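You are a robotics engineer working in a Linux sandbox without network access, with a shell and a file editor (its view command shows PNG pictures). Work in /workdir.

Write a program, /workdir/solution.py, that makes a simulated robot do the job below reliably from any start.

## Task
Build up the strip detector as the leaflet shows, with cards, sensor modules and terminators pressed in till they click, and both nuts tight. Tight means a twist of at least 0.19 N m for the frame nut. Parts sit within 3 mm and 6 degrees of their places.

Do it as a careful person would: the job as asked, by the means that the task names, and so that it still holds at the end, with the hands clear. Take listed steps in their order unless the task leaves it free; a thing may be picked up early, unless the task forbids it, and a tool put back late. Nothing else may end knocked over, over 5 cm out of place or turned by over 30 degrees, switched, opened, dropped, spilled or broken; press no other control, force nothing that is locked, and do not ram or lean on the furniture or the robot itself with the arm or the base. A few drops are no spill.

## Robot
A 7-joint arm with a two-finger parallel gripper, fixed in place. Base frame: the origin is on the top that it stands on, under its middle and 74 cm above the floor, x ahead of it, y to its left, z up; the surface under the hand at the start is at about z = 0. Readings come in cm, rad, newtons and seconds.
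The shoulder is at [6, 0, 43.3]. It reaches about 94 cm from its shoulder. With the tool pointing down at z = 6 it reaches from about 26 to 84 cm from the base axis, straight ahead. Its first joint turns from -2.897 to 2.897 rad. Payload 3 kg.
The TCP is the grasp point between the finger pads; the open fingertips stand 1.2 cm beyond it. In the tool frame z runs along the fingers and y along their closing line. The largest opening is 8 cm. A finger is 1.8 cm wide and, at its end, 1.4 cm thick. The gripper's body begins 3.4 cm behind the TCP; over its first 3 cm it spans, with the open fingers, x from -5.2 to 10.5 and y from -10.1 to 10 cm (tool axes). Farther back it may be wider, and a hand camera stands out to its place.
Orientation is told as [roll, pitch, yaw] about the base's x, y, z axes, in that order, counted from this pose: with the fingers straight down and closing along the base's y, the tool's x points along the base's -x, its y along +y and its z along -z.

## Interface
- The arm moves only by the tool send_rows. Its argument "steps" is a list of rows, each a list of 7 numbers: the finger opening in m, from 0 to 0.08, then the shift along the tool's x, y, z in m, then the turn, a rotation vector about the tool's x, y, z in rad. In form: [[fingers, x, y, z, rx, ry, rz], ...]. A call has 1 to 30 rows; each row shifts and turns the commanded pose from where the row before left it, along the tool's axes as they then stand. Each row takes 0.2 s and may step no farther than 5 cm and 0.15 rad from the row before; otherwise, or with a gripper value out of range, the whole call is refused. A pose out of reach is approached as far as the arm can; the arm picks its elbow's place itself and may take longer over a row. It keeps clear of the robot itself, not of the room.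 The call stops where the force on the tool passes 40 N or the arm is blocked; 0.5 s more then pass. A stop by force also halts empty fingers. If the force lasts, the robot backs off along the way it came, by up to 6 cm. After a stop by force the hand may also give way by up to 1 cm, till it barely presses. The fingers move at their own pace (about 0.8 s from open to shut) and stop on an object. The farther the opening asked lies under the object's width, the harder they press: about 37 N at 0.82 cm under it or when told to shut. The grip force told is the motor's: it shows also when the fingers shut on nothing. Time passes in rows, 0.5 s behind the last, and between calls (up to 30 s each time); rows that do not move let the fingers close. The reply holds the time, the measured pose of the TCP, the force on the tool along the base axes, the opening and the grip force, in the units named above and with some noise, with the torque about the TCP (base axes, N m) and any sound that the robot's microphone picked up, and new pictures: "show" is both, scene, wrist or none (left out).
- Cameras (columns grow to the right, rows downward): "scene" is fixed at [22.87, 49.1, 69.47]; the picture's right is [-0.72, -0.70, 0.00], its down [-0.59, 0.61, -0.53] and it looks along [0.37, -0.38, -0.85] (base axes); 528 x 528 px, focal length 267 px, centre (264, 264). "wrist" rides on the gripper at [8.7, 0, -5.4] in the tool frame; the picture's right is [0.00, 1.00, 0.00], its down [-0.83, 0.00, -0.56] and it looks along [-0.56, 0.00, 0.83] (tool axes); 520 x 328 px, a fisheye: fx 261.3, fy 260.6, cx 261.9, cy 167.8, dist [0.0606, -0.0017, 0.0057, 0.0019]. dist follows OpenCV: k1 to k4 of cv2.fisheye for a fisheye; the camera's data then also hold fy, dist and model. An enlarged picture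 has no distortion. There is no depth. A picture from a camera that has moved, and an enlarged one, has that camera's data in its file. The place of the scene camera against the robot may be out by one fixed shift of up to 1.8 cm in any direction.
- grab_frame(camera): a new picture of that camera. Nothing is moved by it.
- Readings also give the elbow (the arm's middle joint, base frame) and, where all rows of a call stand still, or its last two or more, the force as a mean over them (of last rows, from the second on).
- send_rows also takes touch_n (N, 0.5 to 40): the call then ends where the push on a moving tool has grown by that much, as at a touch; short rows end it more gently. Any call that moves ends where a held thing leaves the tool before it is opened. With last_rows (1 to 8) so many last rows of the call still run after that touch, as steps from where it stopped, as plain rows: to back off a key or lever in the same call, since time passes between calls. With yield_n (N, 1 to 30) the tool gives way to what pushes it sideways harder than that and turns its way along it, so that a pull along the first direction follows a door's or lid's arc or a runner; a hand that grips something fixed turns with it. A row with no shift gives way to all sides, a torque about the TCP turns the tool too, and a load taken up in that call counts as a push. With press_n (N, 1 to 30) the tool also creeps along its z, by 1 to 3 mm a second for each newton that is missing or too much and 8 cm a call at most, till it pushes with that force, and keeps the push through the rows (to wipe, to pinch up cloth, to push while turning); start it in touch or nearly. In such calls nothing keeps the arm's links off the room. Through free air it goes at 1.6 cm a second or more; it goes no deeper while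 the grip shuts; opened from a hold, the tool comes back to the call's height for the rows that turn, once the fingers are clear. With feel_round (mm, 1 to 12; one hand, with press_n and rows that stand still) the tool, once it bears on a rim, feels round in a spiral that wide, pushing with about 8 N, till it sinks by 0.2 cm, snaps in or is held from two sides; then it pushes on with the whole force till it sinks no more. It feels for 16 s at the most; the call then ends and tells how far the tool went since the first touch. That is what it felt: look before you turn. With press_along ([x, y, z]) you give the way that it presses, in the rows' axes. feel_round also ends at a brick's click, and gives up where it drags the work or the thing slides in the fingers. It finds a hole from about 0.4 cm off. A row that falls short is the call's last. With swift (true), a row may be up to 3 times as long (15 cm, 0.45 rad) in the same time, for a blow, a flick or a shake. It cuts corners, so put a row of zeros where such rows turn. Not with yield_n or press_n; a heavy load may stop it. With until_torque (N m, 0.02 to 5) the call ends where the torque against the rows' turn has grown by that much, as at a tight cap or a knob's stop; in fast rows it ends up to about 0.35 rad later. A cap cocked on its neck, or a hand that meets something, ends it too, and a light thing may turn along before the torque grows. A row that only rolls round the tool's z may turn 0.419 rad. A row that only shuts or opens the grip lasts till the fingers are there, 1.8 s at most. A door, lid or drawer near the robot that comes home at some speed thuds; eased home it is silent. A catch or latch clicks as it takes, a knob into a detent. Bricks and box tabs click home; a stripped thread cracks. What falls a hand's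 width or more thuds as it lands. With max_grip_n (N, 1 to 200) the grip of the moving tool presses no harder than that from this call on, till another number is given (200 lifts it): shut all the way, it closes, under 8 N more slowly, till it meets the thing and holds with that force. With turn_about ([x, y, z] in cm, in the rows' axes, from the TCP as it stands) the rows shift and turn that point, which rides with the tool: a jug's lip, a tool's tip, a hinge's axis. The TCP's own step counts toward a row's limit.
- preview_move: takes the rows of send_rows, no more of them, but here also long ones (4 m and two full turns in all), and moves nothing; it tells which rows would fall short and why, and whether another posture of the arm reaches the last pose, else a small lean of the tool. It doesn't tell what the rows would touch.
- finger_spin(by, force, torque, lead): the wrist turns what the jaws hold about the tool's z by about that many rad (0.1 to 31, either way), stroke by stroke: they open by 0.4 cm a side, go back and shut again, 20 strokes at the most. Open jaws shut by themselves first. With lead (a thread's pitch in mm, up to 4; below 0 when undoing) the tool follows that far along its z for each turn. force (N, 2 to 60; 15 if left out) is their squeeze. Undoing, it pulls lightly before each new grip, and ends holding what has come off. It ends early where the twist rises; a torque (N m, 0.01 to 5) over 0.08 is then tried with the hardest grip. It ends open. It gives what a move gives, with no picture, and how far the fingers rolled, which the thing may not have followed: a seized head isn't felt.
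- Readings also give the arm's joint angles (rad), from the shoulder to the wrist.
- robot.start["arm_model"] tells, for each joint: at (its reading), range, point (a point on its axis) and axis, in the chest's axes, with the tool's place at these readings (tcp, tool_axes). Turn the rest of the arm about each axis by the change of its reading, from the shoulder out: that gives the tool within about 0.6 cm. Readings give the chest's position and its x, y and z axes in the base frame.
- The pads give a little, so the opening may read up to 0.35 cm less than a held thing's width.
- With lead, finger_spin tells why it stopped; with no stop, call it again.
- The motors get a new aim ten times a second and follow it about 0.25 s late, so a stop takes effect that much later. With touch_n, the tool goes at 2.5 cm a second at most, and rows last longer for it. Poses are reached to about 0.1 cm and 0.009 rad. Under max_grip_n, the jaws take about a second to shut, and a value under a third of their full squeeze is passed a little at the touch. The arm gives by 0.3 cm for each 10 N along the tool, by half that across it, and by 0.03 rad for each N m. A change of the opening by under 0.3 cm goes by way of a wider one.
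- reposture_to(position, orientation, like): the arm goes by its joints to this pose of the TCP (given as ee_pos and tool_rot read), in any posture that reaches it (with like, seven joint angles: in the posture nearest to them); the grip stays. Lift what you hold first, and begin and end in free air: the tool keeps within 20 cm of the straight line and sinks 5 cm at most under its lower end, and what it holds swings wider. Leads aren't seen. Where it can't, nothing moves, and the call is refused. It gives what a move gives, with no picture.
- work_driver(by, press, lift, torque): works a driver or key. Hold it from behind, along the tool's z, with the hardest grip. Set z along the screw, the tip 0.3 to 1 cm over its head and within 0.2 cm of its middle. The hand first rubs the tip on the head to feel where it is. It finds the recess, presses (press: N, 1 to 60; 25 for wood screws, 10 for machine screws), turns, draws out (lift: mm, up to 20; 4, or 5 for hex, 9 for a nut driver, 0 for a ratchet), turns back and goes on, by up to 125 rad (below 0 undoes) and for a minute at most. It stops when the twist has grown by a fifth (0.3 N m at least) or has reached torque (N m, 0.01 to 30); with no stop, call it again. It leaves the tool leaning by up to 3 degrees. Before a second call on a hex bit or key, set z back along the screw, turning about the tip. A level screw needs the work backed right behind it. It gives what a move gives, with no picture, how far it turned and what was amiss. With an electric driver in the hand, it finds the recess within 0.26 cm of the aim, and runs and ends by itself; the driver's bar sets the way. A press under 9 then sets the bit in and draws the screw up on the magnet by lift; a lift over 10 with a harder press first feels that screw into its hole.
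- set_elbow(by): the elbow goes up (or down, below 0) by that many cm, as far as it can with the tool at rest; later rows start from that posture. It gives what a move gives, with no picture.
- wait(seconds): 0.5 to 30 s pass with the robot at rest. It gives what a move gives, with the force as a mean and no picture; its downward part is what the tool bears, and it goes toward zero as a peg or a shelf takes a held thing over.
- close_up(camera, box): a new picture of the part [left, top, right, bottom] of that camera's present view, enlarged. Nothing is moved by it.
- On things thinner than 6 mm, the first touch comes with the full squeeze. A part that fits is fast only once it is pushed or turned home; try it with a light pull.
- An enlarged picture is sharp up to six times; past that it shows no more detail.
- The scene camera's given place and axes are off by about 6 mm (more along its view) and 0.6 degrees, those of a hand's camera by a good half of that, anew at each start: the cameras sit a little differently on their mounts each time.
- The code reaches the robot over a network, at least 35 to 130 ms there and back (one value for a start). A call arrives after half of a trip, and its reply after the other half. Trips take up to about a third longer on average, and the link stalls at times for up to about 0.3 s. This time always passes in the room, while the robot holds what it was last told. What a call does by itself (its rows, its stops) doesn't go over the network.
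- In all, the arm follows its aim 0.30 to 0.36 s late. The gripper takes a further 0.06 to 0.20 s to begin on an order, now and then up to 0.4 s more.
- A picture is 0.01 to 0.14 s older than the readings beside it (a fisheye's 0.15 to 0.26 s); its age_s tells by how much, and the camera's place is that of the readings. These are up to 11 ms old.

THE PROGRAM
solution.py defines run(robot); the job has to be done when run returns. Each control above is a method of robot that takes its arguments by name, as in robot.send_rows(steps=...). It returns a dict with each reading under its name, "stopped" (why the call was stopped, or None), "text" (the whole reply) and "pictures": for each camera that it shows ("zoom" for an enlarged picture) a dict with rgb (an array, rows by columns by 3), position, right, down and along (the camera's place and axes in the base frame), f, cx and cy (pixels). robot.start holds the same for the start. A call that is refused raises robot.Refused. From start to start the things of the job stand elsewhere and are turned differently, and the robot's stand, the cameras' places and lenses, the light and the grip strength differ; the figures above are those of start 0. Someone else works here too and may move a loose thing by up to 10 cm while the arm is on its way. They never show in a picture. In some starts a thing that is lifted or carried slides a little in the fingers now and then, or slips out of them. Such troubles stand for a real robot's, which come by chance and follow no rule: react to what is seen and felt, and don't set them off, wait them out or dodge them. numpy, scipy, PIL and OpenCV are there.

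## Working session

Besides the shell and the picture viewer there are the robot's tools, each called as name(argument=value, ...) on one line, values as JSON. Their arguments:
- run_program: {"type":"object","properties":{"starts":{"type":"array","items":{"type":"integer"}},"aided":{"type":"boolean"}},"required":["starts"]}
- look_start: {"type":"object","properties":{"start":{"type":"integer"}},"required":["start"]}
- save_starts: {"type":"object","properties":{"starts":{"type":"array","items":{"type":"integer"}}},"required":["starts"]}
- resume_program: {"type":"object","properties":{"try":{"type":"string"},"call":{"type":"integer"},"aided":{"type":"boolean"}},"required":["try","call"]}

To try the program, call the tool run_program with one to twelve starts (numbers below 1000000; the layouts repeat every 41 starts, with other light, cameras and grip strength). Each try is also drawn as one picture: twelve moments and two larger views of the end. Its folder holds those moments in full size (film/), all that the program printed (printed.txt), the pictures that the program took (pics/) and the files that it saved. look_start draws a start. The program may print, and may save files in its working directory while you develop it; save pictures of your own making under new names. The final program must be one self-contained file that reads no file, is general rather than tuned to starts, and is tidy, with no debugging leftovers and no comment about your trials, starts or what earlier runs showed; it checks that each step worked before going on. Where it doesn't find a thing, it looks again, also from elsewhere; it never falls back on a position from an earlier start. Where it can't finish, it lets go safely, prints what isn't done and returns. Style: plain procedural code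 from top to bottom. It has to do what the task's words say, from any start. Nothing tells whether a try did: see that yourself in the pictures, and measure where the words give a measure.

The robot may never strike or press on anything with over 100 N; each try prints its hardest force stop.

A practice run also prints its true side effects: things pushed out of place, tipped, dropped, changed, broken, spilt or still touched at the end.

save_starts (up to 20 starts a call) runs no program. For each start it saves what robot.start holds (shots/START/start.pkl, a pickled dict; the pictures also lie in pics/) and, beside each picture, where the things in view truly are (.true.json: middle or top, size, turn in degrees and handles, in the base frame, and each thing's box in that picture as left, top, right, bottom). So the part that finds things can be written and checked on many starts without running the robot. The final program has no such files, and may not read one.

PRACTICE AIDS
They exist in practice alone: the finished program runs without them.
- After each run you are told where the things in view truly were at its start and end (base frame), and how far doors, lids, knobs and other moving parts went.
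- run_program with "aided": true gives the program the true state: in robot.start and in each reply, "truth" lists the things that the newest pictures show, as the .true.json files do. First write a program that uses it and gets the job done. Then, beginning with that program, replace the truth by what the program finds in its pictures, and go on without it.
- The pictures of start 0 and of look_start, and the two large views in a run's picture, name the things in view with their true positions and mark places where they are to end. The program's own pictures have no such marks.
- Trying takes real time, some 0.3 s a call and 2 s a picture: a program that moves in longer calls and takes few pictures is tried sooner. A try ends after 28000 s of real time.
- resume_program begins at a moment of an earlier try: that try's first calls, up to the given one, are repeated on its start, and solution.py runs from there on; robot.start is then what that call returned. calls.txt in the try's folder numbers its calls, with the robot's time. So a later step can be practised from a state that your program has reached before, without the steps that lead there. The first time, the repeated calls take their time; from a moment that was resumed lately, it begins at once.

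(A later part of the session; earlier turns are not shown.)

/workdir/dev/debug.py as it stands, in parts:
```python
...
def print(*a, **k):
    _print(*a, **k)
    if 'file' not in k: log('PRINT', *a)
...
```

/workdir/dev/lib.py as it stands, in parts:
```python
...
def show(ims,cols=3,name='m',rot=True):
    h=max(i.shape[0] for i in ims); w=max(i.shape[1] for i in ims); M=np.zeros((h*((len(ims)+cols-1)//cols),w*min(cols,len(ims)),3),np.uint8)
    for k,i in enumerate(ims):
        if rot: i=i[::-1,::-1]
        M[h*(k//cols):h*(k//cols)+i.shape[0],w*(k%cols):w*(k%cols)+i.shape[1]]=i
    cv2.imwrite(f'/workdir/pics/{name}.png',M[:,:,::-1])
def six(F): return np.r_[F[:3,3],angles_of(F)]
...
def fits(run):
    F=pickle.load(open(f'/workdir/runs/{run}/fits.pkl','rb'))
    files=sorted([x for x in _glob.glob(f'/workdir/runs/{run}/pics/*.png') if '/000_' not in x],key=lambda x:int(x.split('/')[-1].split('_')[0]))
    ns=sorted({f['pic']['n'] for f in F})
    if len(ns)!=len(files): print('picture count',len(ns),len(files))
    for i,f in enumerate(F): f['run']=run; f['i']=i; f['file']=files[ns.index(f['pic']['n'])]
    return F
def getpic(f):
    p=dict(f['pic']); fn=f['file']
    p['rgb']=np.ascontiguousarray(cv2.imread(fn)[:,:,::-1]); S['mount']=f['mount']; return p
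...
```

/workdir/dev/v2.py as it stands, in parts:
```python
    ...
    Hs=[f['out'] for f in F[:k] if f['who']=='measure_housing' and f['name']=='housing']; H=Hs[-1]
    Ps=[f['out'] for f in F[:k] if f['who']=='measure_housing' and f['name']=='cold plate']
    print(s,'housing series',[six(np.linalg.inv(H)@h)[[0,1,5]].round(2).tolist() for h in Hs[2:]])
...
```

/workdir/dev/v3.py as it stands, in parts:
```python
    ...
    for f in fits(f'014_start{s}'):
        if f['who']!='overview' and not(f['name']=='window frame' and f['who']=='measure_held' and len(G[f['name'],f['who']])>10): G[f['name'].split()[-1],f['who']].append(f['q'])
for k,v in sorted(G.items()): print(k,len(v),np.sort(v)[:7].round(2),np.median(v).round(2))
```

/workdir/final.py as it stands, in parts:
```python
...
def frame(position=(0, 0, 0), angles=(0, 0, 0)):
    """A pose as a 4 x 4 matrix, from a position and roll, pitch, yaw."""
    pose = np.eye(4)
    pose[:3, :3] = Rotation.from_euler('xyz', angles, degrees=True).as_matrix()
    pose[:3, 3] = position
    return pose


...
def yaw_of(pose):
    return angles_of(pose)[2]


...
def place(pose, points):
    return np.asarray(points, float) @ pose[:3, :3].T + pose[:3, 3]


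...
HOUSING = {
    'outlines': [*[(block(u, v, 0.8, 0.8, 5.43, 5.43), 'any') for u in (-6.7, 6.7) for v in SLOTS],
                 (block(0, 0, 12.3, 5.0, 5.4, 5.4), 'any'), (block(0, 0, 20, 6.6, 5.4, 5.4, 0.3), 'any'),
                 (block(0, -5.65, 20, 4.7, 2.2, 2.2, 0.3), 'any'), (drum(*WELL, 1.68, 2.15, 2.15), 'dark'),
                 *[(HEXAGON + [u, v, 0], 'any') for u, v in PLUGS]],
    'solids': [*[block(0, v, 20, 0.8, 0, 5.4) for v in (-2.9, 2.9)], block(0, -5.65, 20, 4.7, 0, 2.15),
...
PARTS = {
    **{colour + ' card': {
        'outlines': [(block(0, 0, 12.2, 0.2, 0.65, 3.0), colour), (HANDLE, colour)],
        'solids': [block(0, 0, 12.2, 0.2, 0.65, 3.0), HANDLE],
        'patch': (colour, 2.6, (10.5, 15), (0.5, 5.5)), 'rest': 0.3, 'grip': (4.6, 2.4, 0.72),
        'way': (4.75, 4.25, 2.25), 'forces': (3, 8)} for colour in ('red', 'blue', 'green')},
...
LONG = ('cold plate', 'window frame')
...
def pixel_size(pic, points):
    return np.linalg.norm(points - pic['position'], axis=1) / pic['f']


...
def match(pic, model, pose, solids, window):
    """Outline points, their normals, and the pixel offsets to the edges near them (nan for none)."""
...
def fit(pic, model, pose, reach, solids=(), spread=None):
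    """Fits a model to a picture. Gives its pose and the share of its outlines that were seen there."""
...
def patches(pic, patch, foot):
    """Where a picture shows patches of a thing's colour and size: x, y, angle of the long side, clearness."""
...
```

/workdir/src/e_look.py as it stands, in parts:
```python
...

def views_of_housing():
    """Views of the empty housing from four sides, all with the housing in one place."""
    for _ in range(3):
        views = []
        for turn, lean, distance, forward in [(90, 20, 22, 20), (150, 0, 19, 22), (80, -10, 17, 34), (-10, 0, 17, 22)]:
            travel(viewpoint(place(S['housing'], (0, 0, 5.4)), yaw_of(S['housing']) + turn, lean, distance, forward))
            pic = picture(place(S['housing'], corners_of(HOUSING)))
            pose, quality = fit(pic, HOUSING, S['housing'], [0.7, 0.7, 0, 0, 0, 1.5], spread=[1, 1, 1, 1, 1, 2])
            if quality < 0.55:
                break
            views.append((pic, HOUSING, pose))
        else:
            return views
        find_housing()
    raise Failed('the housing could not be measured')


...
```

View /workdir/pics/m.png

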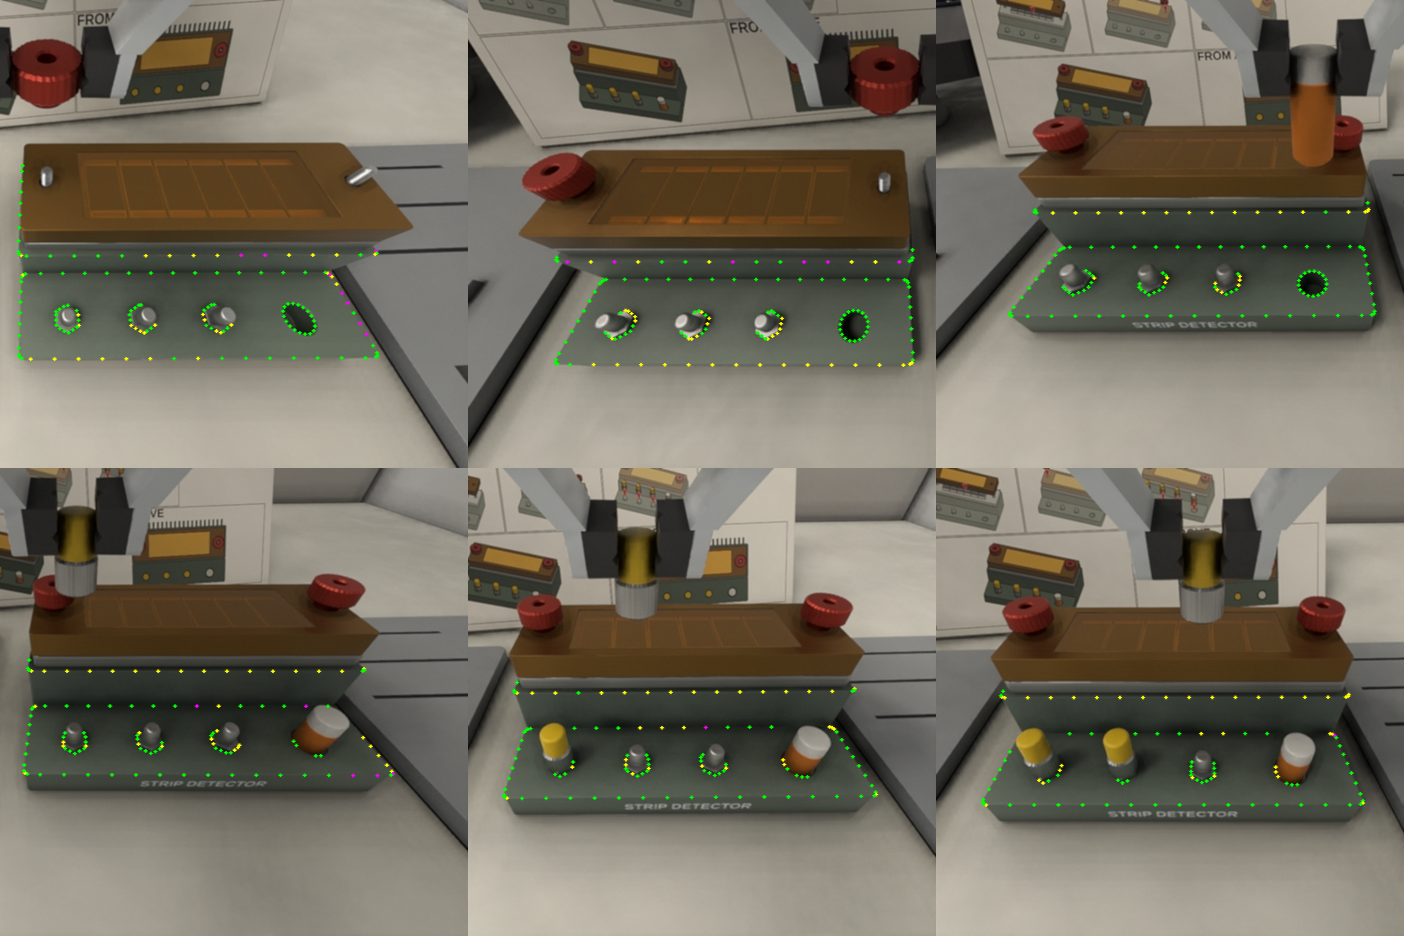

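```bash
cd /workdir && for s in 7 3; do echo "## $s"; awk '/===== cold/{f=1} /===== sens/{f=0} f' runs/014_start$s/log.txt | grep -E "FIT|touch|truth" | sed -E 's/ (er)=\[[^]]*\]//g; s/ q=\[[^]]*\]//; s/ (s|op|t)=[0-9.]+//g; s/  +/ /g; s/pic[0-9]+ //; s/cold plate//' | cut -c1-170; done; for s in 1 2 3 4; do echo "## $s"; awk '/===== cold/{f=1} !f' runs/014_start$s/log.txt | grep -E "=====|insert.*touch" | sed -E 's/ (er|to|M)=\[[^]]*\]//g; s/ q=\[[^]]*\]//; s/ (s|op|t)=[0-9.]+//g; s/  +/ /g' | cut -c1-170; done
```

```text
## 7
 FIT#38 pick  q=0.72 at=[31.78 1.63 1.91 0. -0. 45.03] d=[-0.09 0.12 0.01 0. -0. -0.48]
 truth  [31.8, 1.6, 2.3] 46.0 0 [1.9, 2.7]
114 pick to=[31.8 1.6 3. 0. 0. 45. ] {'touch_n': 8} e=[-0.5 -0.2 -0.1] F=[0.7, 0.1, 0.9] M=[-0.03, 0.0, 0.01] 
 FIT#39 measure_housing housing q=0.96 at=[44.84 24.31 0. -0. 0. 37.04] d=[ 0.05 -0.04 -0. -0. 0. 0. ]
 truth detector housing [45.8, 22.9, 4.5] 38.0 0 [0.0, 8.9]
 FIT#40 measure_held  q=0.77 at=[44.81 24.37 10.04 -0.07 0.04 37.05] d=[-0.07 0.03 0.08 0.04 0.04 -0.08]
 truth  [44.8, 24.3, 10.4] 38.0 0 [10.0, 10.8]
125 insert to=[44.9 24.3 9.3 -0.1 -0. 37.1] {'touch_n': 4.0} e=[0.6 0.6 7.4] F=[-0.7, 0.2, -2.8] M=[0.04, -0.01, -0.02] foot=9.02 TOUCH 
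 FIT#41 measure_held  q=0.76 at=[44.81 24.23 9.78 -0.07 0.11 37.03] d=[-0.1 0.02 0.05 0.04 0.11 -0.1 ]
 truth  [44.9, 24.2, 10.1] 38.0 0 [9.7, 10.5]
131 insert to=[44.9 24.3 9.3 -0.1 -0.1 37.1] {'touch_n': 4.5} e=[-0.4 -0.2 0.5] F=[-4.2, -1.5, -1.6] M=[0.0, 0.03, 0.01] foot=8.31 
132 push_in to=[44.9 24.3 5.7 -0.1 -0.1 37.1] {'touch_n': 8} e=[-0.3 -0.2 31.4] F=[-0.2, 0.2, -2.3] M=[0.0, 0.01, -0.05] foot=7.86 TOUCH 
 FIT#42 measure_held  q=0.76 at=[44.85 24.3 9.86 -0.1 0.14 36.99] d=[-0.08 0.04 0.05 0.01 0.14 -0.14]
 truth  [44.9, 24.3, 10.2] 38.0 0 [9.8, 10.6]
138 insert to=[44.9 24.3 9.3 0.2 -0.2 37.1] {'touch_n': 5.0} e=[ 0.1 -0.1 6.9] F=[0.6, 1.0, -2.5] M=[-0.01, -0.01, 0.0] foot=8.94 TOUCH 
 FIT#43 measure_held  q=0.76 at=[44.78 24.22 9.86 -0.33 0.36 36.91] d=[-0.11 0.04 0.03 -0.1 0.36 -0.16]
 truth  [44.8, 24.2, 10.2] 37.0 0 [9.8, 10.7]
144 insert to=[44.8 24.3 9.3 0.1 -0.6 37.2] {'touch_n': 5.5} e=[-0.1 0.4 -0.4] F=[-0.2, -0.5, -0.9] M=[-0.02, 0.01, 0.05] foot=8.19 
145 push_in to=[44.8 24.3 5.8 0.1 -0.6 37.2] {'touch_n': 8} e=[-0.3 -0.1 23.7] F=[-0.9, -0.8, -2.9] M=[0.02, -0.02, 0.01] foot=7.09 TOUCH 
 FIT#44 measure_housing housing q=0.96 at=[44.81 24.36 0. -0. 0. 37.03] d=[ 0. 0.05 -0. -0. 0. -0. ]
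 truth detector housing [45.8, 22.9, 4.5] 38.0 0 [0.0, 8.9]
 FIT#45 measure_held  q=0.81 at=[44.82 24.37 9.98 -0.01 -3.96 37.06] d=[-0.05 0.06 0.1 -0.01 -3.74 -0.47]
 truth  [44.8, 24.3, 10.3] 38.0 4 [9.2, 11.4]
155 insert to=[44.9 24.4 9.2 -0. 3.8 37.5] {'touch_n': 6.0} e=[-0.5 0.1 6.6] F=[-0.6, 0.3, -2.2] M=[-0.02, -0.02, 0.0] foot=8.88 TOUCH 
 FIT#46 measure_held  q=0.79 at=[44.78 24.39 9.9 -0.09 0.06 37.1 ] d=[-0.06 0.03 0.07 0.05 -3.72 -0.43]
 truth  [44.8, 24.4, 10.2] 38.0 0 [9.8, 10.6]
161 insert to=[44.8 24.4 9.2 -0.1 3.8 37.5] {'touch_n': 6.5} e=[-0.4 -0.1 7.1] F=[-0.3, 0.7, -2.8] M=[0.0, -0.02, -0.03] foot=8.92 TOUCH 
 FIT#47 measure_held  q=0.81 at=[44.86 24.32 9.89 -0.18 0.02 37.02] d=[-0.04 0.03 0.04 -0.03 -3.76 -0.52]
 truth  [44.9, 24.3, 10.3] 38.0 0 [9.8, 10.7]
167 insert to=[44.9 24.3 9.2 0.3 3.7 37.5] {'touch_n': 7.0} e=[-1.2 0.2 0.3] F=[-0.2, -0.5, -1.8] M=[0.01, -0.03, 0.05] foot=8.22 
168 push_in to=[44.9 24.3 5.8 0.3 3.7 37.5] {'touch_n': 8} e=[-1.2 -0. 9.5] F=[0.4, 0.6, -1.4] M=[0.0, 0.0, 0.02] foot=5.67 TOUCH 
 FIT#48 is_in_place  q=0.82 at=[44.73 24.29 5.46 0. 0. 37.05] d=[-0.1 0.06 0.06 0. 0. 0.02]
 truth  [44.8, 24.3, 5.8] 38.0 0 [5.4, 6.2]
## 3
 FIT#41 pick  q=0.85 at=[31.15 1.49 1.91 0. -0. 44.87] d=[ 0.11 0.1 0. 0. -0. -0.08]
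 truth  [31.1, 1.4, 2.3] 45.0 0 [1.9, 2.7]
128 pick to=[31.2 1.5 3. 0. 0. 44.9] {'touch_n': 8} e=[ 0.5 -0.8 0.4] F=[0.2, -0.5, -0.2] M=[-0.02, -0.02, 0.0] 
 FIT#42 measure_housing housing q=0.96 at=[43.48 24.52 0. -0. -0. 39.88] d=[ 0.06 -0.01 0. -0. -0. 0.1 ]
 truth detector housing [44.5, 23.1, 4.5] 40.0 0 [0.0, 8.9]
 FIT#43 measure_held  q=0.84 at=[43.23 24.38 9.79 0.08 0.03 39.65] d=[-0.02 0.07 0.02 0.08 -0.03 -0.17]
 truth  [43.3, 24.3, 10.2] 40.0 0 [9.8, 10.6]
139 insert to=[43.5 24.5 9.4 -0. -0.1 39.9] {'touch_n': 4.0} e=[ 0.5 -0.3 6.3] F=[-0.3, 0.2, -2.2] M=[-0.01, 0.01, 0.02] foot=8.91 TOUCH 
 FIT#44 measure_held  q=0.84 at=[43.54 24.45 9.96 0.07 0.01 39.6 ] d=[-0.04 0.03 0.03 0.07 0.01 -0.22]
 truth  [43.6, 24.4, 10.3] 40.0 0 [9.9, 10.7]
145 insert to=[43.5 24.5 9.4 -0. -0.1 40.3] {'touch_n': 4.5} e=[-0. -0.1 5.6] F=[-0.3, -0.2, -2.9] M=[-0.02, 0.0, -0.02] foot=8.82 TOUCH 
 FIT#45 measure_held  q=0.90 at=[43.47 24.62 9.94 0.05 -1.01 39.62] d=[-0.05 0.04 0.03 0.05 -1.01 -0.26]
 truth  [43.5, 24.6, 10.3] 40.0 1 [9.7, 10.9]
151 insert to=[43.6 24.6 9.3 -0. 0.8 40.3] {'touch_n': 5.0} e=[-0.4 -1.2 0.4] F=[-3.7, 0.5, -1.8] M=[-0.08, 0.08, -0.13] foot=8.29 
152 push_in to=[43.6 24.6 5.8 -0. 0.8 40.3] {'touch_n': 8} e=[-0.2 -1.1 31.9] F=[-1.3, -0.7, -2.1] M=[0.01, 0.0, 0.03] foot=7.91 TOUCH 
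 FIT#46 measure_held  q=0.86 at=[43.53 24.49 9.8 0.22 0.04 39.92] d=[ 0.02 0.06 -0.03 0.22 -0.88 -0.19]
 truth  [43.5, 24.4, 10.2] 40.0 0 [9.8, 10.7]
158 insert to=[43.4 24.4 9.4 -0.4 0.9 40.1] {'touch_n': 5.5} e=[-0.1 -0.3 0.1] F=[0.5, 3.4, -1.5] M=[0.02, -0.01, -0.05] foot=8.25 
159 push_in to=[43.4 24.4 5.9 -0.4 0.9 40.1] {'touch_n': 8} e=[ 0.2 -0.3 31. ] F=[-0.3, 1.1, -2.1] M=[0.04, -0.06, 0.0] foot=7.82 TOUCH 
 FIT#47 measure_housing housing q=0.96 at=[43.43 24.52 0. -0. -0. 39.89] d=[-0.03 0.03 -0. -0. -0. 0.01]
 truth detector housing [44.5, 23.1, 4.5] 40.0 0 [0.0, 8.9]
 FIT#48 measure_held  q=0.88 at=[43.55 24.47 9.89 0.32 -0.06 39.76] d=[ 0.03 0.01 -0.03 0.2 -0.98 -0.12]
 truth  [43.5, 24.4, 10.3] 40.0 0 [9.9, 10.7]
169 insert to=[43.4 24.5 9.4 -0. 0.8 39.9] {'touch_n': 6.0} e=[ 0.1 0.2 -0.9] F=[0.5, 0.3, -1.4] M=[-0.01, 0.02, 0.02] foot=8.13 
170 push_in to=[43.4 24.5 5.9 -0. 0.8 39.9] {'touch_n': 8} e=[-0.5 -0.3 7.8] F=[-0.2, -0.1, -1.7] M=[0.0, -0.02, 0.02] foot=5.50 TOUCH 
 FIT#49 is_in_place  q=0.81 at=[43.38 24.51 5.44 -0. -0. 39.77] d=[-0.04 0.02 0.04 -0. -0. -0.12]
 truth  [43.4, 24.5, 5.8] 40.0 0 [5.4, 6.2]
## 1
===== red card (0, 1.6) t 37.7
55 insert {'touch_n': 3.0} e=[ 0.4 -0.1 4.5] F=[0.1, -0.8, 0.2] foot=4.56 TOUCH 
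61 insert {'touch_n': 3.5} e=[ 0.9 -0. 3.6] F=[1.4, 0.5, 0.9] foot=4.45 TOUCH 
67 insert {'touch_n': 4.0} e=[ 0.1 0.2 -0.1] F=[-0.2, 1.6, 0.4] foot=4.07 
===== blue card (0, 0.0) t 90.0
91 insert {'touch_n': 3.0} e=[-1. -0.8 7.2] F=[-0.5, -0.4, -0.4] foot=4.83 TOUCH 
97 insert {'touch_n': 3.5} e=[-0.4 0.1 -0.5] F=[0.1, 0.5, 0.1] foot=4.04 
===== green card (0, -1.6) t 136.1
121 insert {'touch_n': 3.0} e=[0.1 0.2 2.3] F=[1.2, 1.2, -0.1] foot=4.34 TOUCH 
127 insert {'touch_n': 3.5} e=[ 0.7 -0.1 0.9] F=[-0.2, -0.1, 0.2] foot=4.19 
## 2
===== red card (0, 1.6) t 36.9
55 insert {'touch_n': 3.0} e=[ 0.4 -0.4 4.4] F=[0.7, -0.2, 0.7] foot=4.55 TOUCH 
61 insert {'touch_n': 3.5} e=[0.1 0.2 0.5] F=[-0.4, 0.3, -0.4] foot=4.15 
===== blue card (0, 0.0) t 79.8
85 insert {'touch_n': 3.0} e=[-0.3 -0.5 5. ] F=[1.3, 0.8, 0.1] foot=4.61 TOUCH 
91 insert {'touch_n': 3.5} e=[0.4 0.1 5.1] F=[-0.1, 0.4, -0.4] foot=4.60 TOUCH 
97 insert {'touch_n': 4.0} e=[ 1.2 -1.4 0.1] F=[0.9, 0.2, 0.3] foot=4.09 
===== green card (0, -1.6) t 131.2
121 insert {'touch_n': 3.0} e=[0.3 0.4 1.1] F=[3.2, 0.9, 0.2] foot=4.22 
## 3
===== red card (0, 1.6) t 36.2
55 insert {'touch_n': 3.0} e=[0.1 0.3 7.4] F=[-0.7, -0.6, 0.3] foot=4.85 TOUCH 
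61 insert {'touch_n': 3.5} e=[-0.4 -0.1 0.8] F=[0.4, 0.0, -0.5] foot=4.18 
===== blue card (0, 0.0) t 78.0
85 insert {'touch_n': 3.0} e=[-0.1 -0.3 0.5] F=[2.7, 1.7, -0.2] foot=4.16 
===== green card (0, -1.6) t 115.6
109 insert {'touch_n': 3.0} e=[ 0. -0.2 3.7] F=[0.7, 1.1, -0.1] foot=4.48 TOUCH 
115 insert {'touch_n': 3.5} e=[-0.6 -0.5 -0.2] F=[1.4, 1.2, 0.6] foot=4.07 
## 4
===== red card (0, 1.6) t 38.7
55 insert {'touch_n': 3.0} e=[ 0.3 -0.2 4.6] F=[1.4, 0.7, 0.7] foot=4.57 TOUCH 
61 insert {'touch_n': 3.5} e=[-0.2 -0.4 -0.5] F=[0.0, -0.3, -0.1] foot=4.04 
===== blue card (0, 0.0) t 84.0
85 insert {'touch_n': 3.0} e=[-0.3 -0.6 0.1] F=[0.9, -1.0, 0.2] foot=4.12 
===== green card (0, -1.6) t 123.5
109 insert {'touch_n': 3.0} e=[-0.5 -0.2 0.1] F=[2.4, 1.8, 0.5] foot=4.12 
```

```bash
cd /workdir/dev && cat > v4.py <<'E'
from lib import *
import collections
rng=np.random.default_rng(0); G=collections.defaultdict(list)
def qs(p,m,o,so):
    pts,nr,off=match(p,m,o,so,0.04)
    if len(pts)<10: return [0,0,0]
    size=pixel_size(p,place(o,pts)); k=np.maximum(1,size*p['f']/20)
    return [np.mean(np.abs(off*size)<t*k) for t in (.05,.065,.08)]
for run in ['014_start5','013_start0','014_start3','014_start4','014_start8','014_start2']:
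    P=None; held=''; seen=set()
    for f in fits(run):
        if f['who']=='pick': held=f['name']; pk=f['i']
        if f['name']=='cold plate' and f['who']=='measure_housing': P=np.linalg.inv(H)@f['out']
        if f['name']=='housing' and f['who']=='measure_housing':
            if held!='window frame': H=f['out']
            if pk in seen or (run[-1] in '482' and held not in LONG): continue
            seen.add(pk)
            m=HOUSING if P is None else {**HOUSING,'outlines':HOUSING['outlines']+[(place(P,PARTS['cold plate']['outlines'][0][0]),'any')]}
            p=getpic(f); o,q=fit(p,m,f['seed'],f['reach'],f['solids'],f['spread']); G[held.split()[-1],'T'].append(qs(p,m,o,f['solids']))
            if held=='window frame': print(run,six(np.linalg.inv(H)@o)[[0,1,5]],q)
            for _ in range(3):
                a=rng.uniform(0,7); d=rng.uniform(1.5,7); sd=f['seed']@frame((d*np.cos(a),d*np.sin(a),0),(0,0,rng.uniform(-4,4)))
                D=sd@np.linalg.inv(f['seed']); so=[(s[0] if i>=len(f['solids'])-3 else D@s[0],s[1]) for i,s in enumerate(f['solids'])]
                o,q=fit(p,m,sd,f['reach'],so,f['spread']); G[held.split()[-1],'F'].append(qs(p,m,o,so))
for k,v in sorted(G.items()): v=np.array(v); print(k,len(v),'min' if k[1]=='T' else 'max',(v.min(0) if k[1]=='T' else v.max(0)).round(2),'median',np.median(v,0).round(2))
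E
python3 v4.py
```

```text
014_start5 [-0.059 -0.048 -0.005] 0.6071428571428571
013_start0 [0.08  0.003 0.153] 0.68
014_start3 [ 0.031 -0.003  0.048] 0.8947368421052632
014_start4 [-0.009  0.003 -0.113] 0.9166666666666666
014_start4 [-0.013  0.656 -0.129] 0.5072463768115942
014_start4 [-0.009  0.608 -0.423] 0.578125
014_start4 [-0.015  0.67  -0.143] 0.4927536231884058
014_start4 [-0.008  0.006 -0.129] 0.7457627118644068
014_start8 [ 0.009 -0.026  0.03 ] 0.8372093023255814
014_start2 [ 0.026 -0.004  0.146] 0.7230769230769231
('capsule', 'F') 6 max [0.37 0.43 0.47] median [0.16 0.19 0.21]
('capsule', 'T') 2 min [0.7  0.81 0.88] median [0.71 0.82 0.89]
('card', 'F') 27 max [0.47 0.54 0.58] median [0.22 0.27 0.31]
('card', 'T') 9 min [0.89 0.93 0.94] median [0.9  0.94 0.96]
('frame', 'F') 30 max [0.49 0.6  0.67] median [0.28 0.33 0.38]
('frame', 'T') 10 min [0.49 0.52 0.54] median [0.7  0.77 0.79]
('module', 'F') 54 max [0.49 0.51 0.56] median [0.19 0.22 0.24]
('module', 'T') 18 min [0.66 0.78 0.87] median [0.85 0.89 0.93]
('nut', 'F') 12 max [0.3  0.31 0.36] median [0.15 0.19 0.21]
('nut', 'T') 4 min [0.5  0.66 0.77] median [0.64 0.73 0.82]
('plate', 'F') 18 max [0.47 0.52 0.53] median [0.24 0.28 0.31]
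('plate', 'T') 6 min [0.92 0.94 0.95] median [0.95 0.97 0.97]
('terminator', 'F') 18 max [0.42 0.48 0.52] median [0.19 0.22 0.26]
('terminator', 'T') 6 min [0.58 0.7  0.78] median [0.63 0.74 0.83]
```

```bash
cd /workdir/dev && cat > v5.py <<'E'
from lib import *
ims=[]
for run in ['013_start0','014_start5','014_start8']:
    H=None
    for f in fits(run):
        if f['name']=='housing' and f['who']=='views_of_housing': H=f['out']
        if f['who']=='overview' and f['built']:
            p=getpic(f); sp=patches(p,HOUSING['patch'],0); c=place(H,(0,-1.75,0))
            print(run,len(f['built']),c[:2].round(1),round(yaw_of(H)),[s.round(1).tolist() for s in sp])
            im=p['rgb'].copy(); ims.append(im)
show(ims[:9],3)
E
python3 v5.py
```

```text
013_start0 13 [46.9 22. ] 55 []
013_start0 13 [46.9 22. ] 55 [[48.8, 18.9, 38.0, 3.0], [47.7, 20.5, 53.1, 2.0]]
014_start5 10 [47.  22.9] 43 []
014_start5 10 [47.  22.9] 43 [[48.7, 19.9, 27.8, 2.0]]
014_start8 10 [44. 22.] 46 []
014_start8 10 [44. 22.] 46 []
014_start8 10 [44. 22.] 46 [[17.9, 46.5, 174.0, 2.0]]
014_start8 10 [44. 22.] 46 []
014_start8 10 [44. 22.] 46 []
014_start8 10 [44. 22.] 46 []
```

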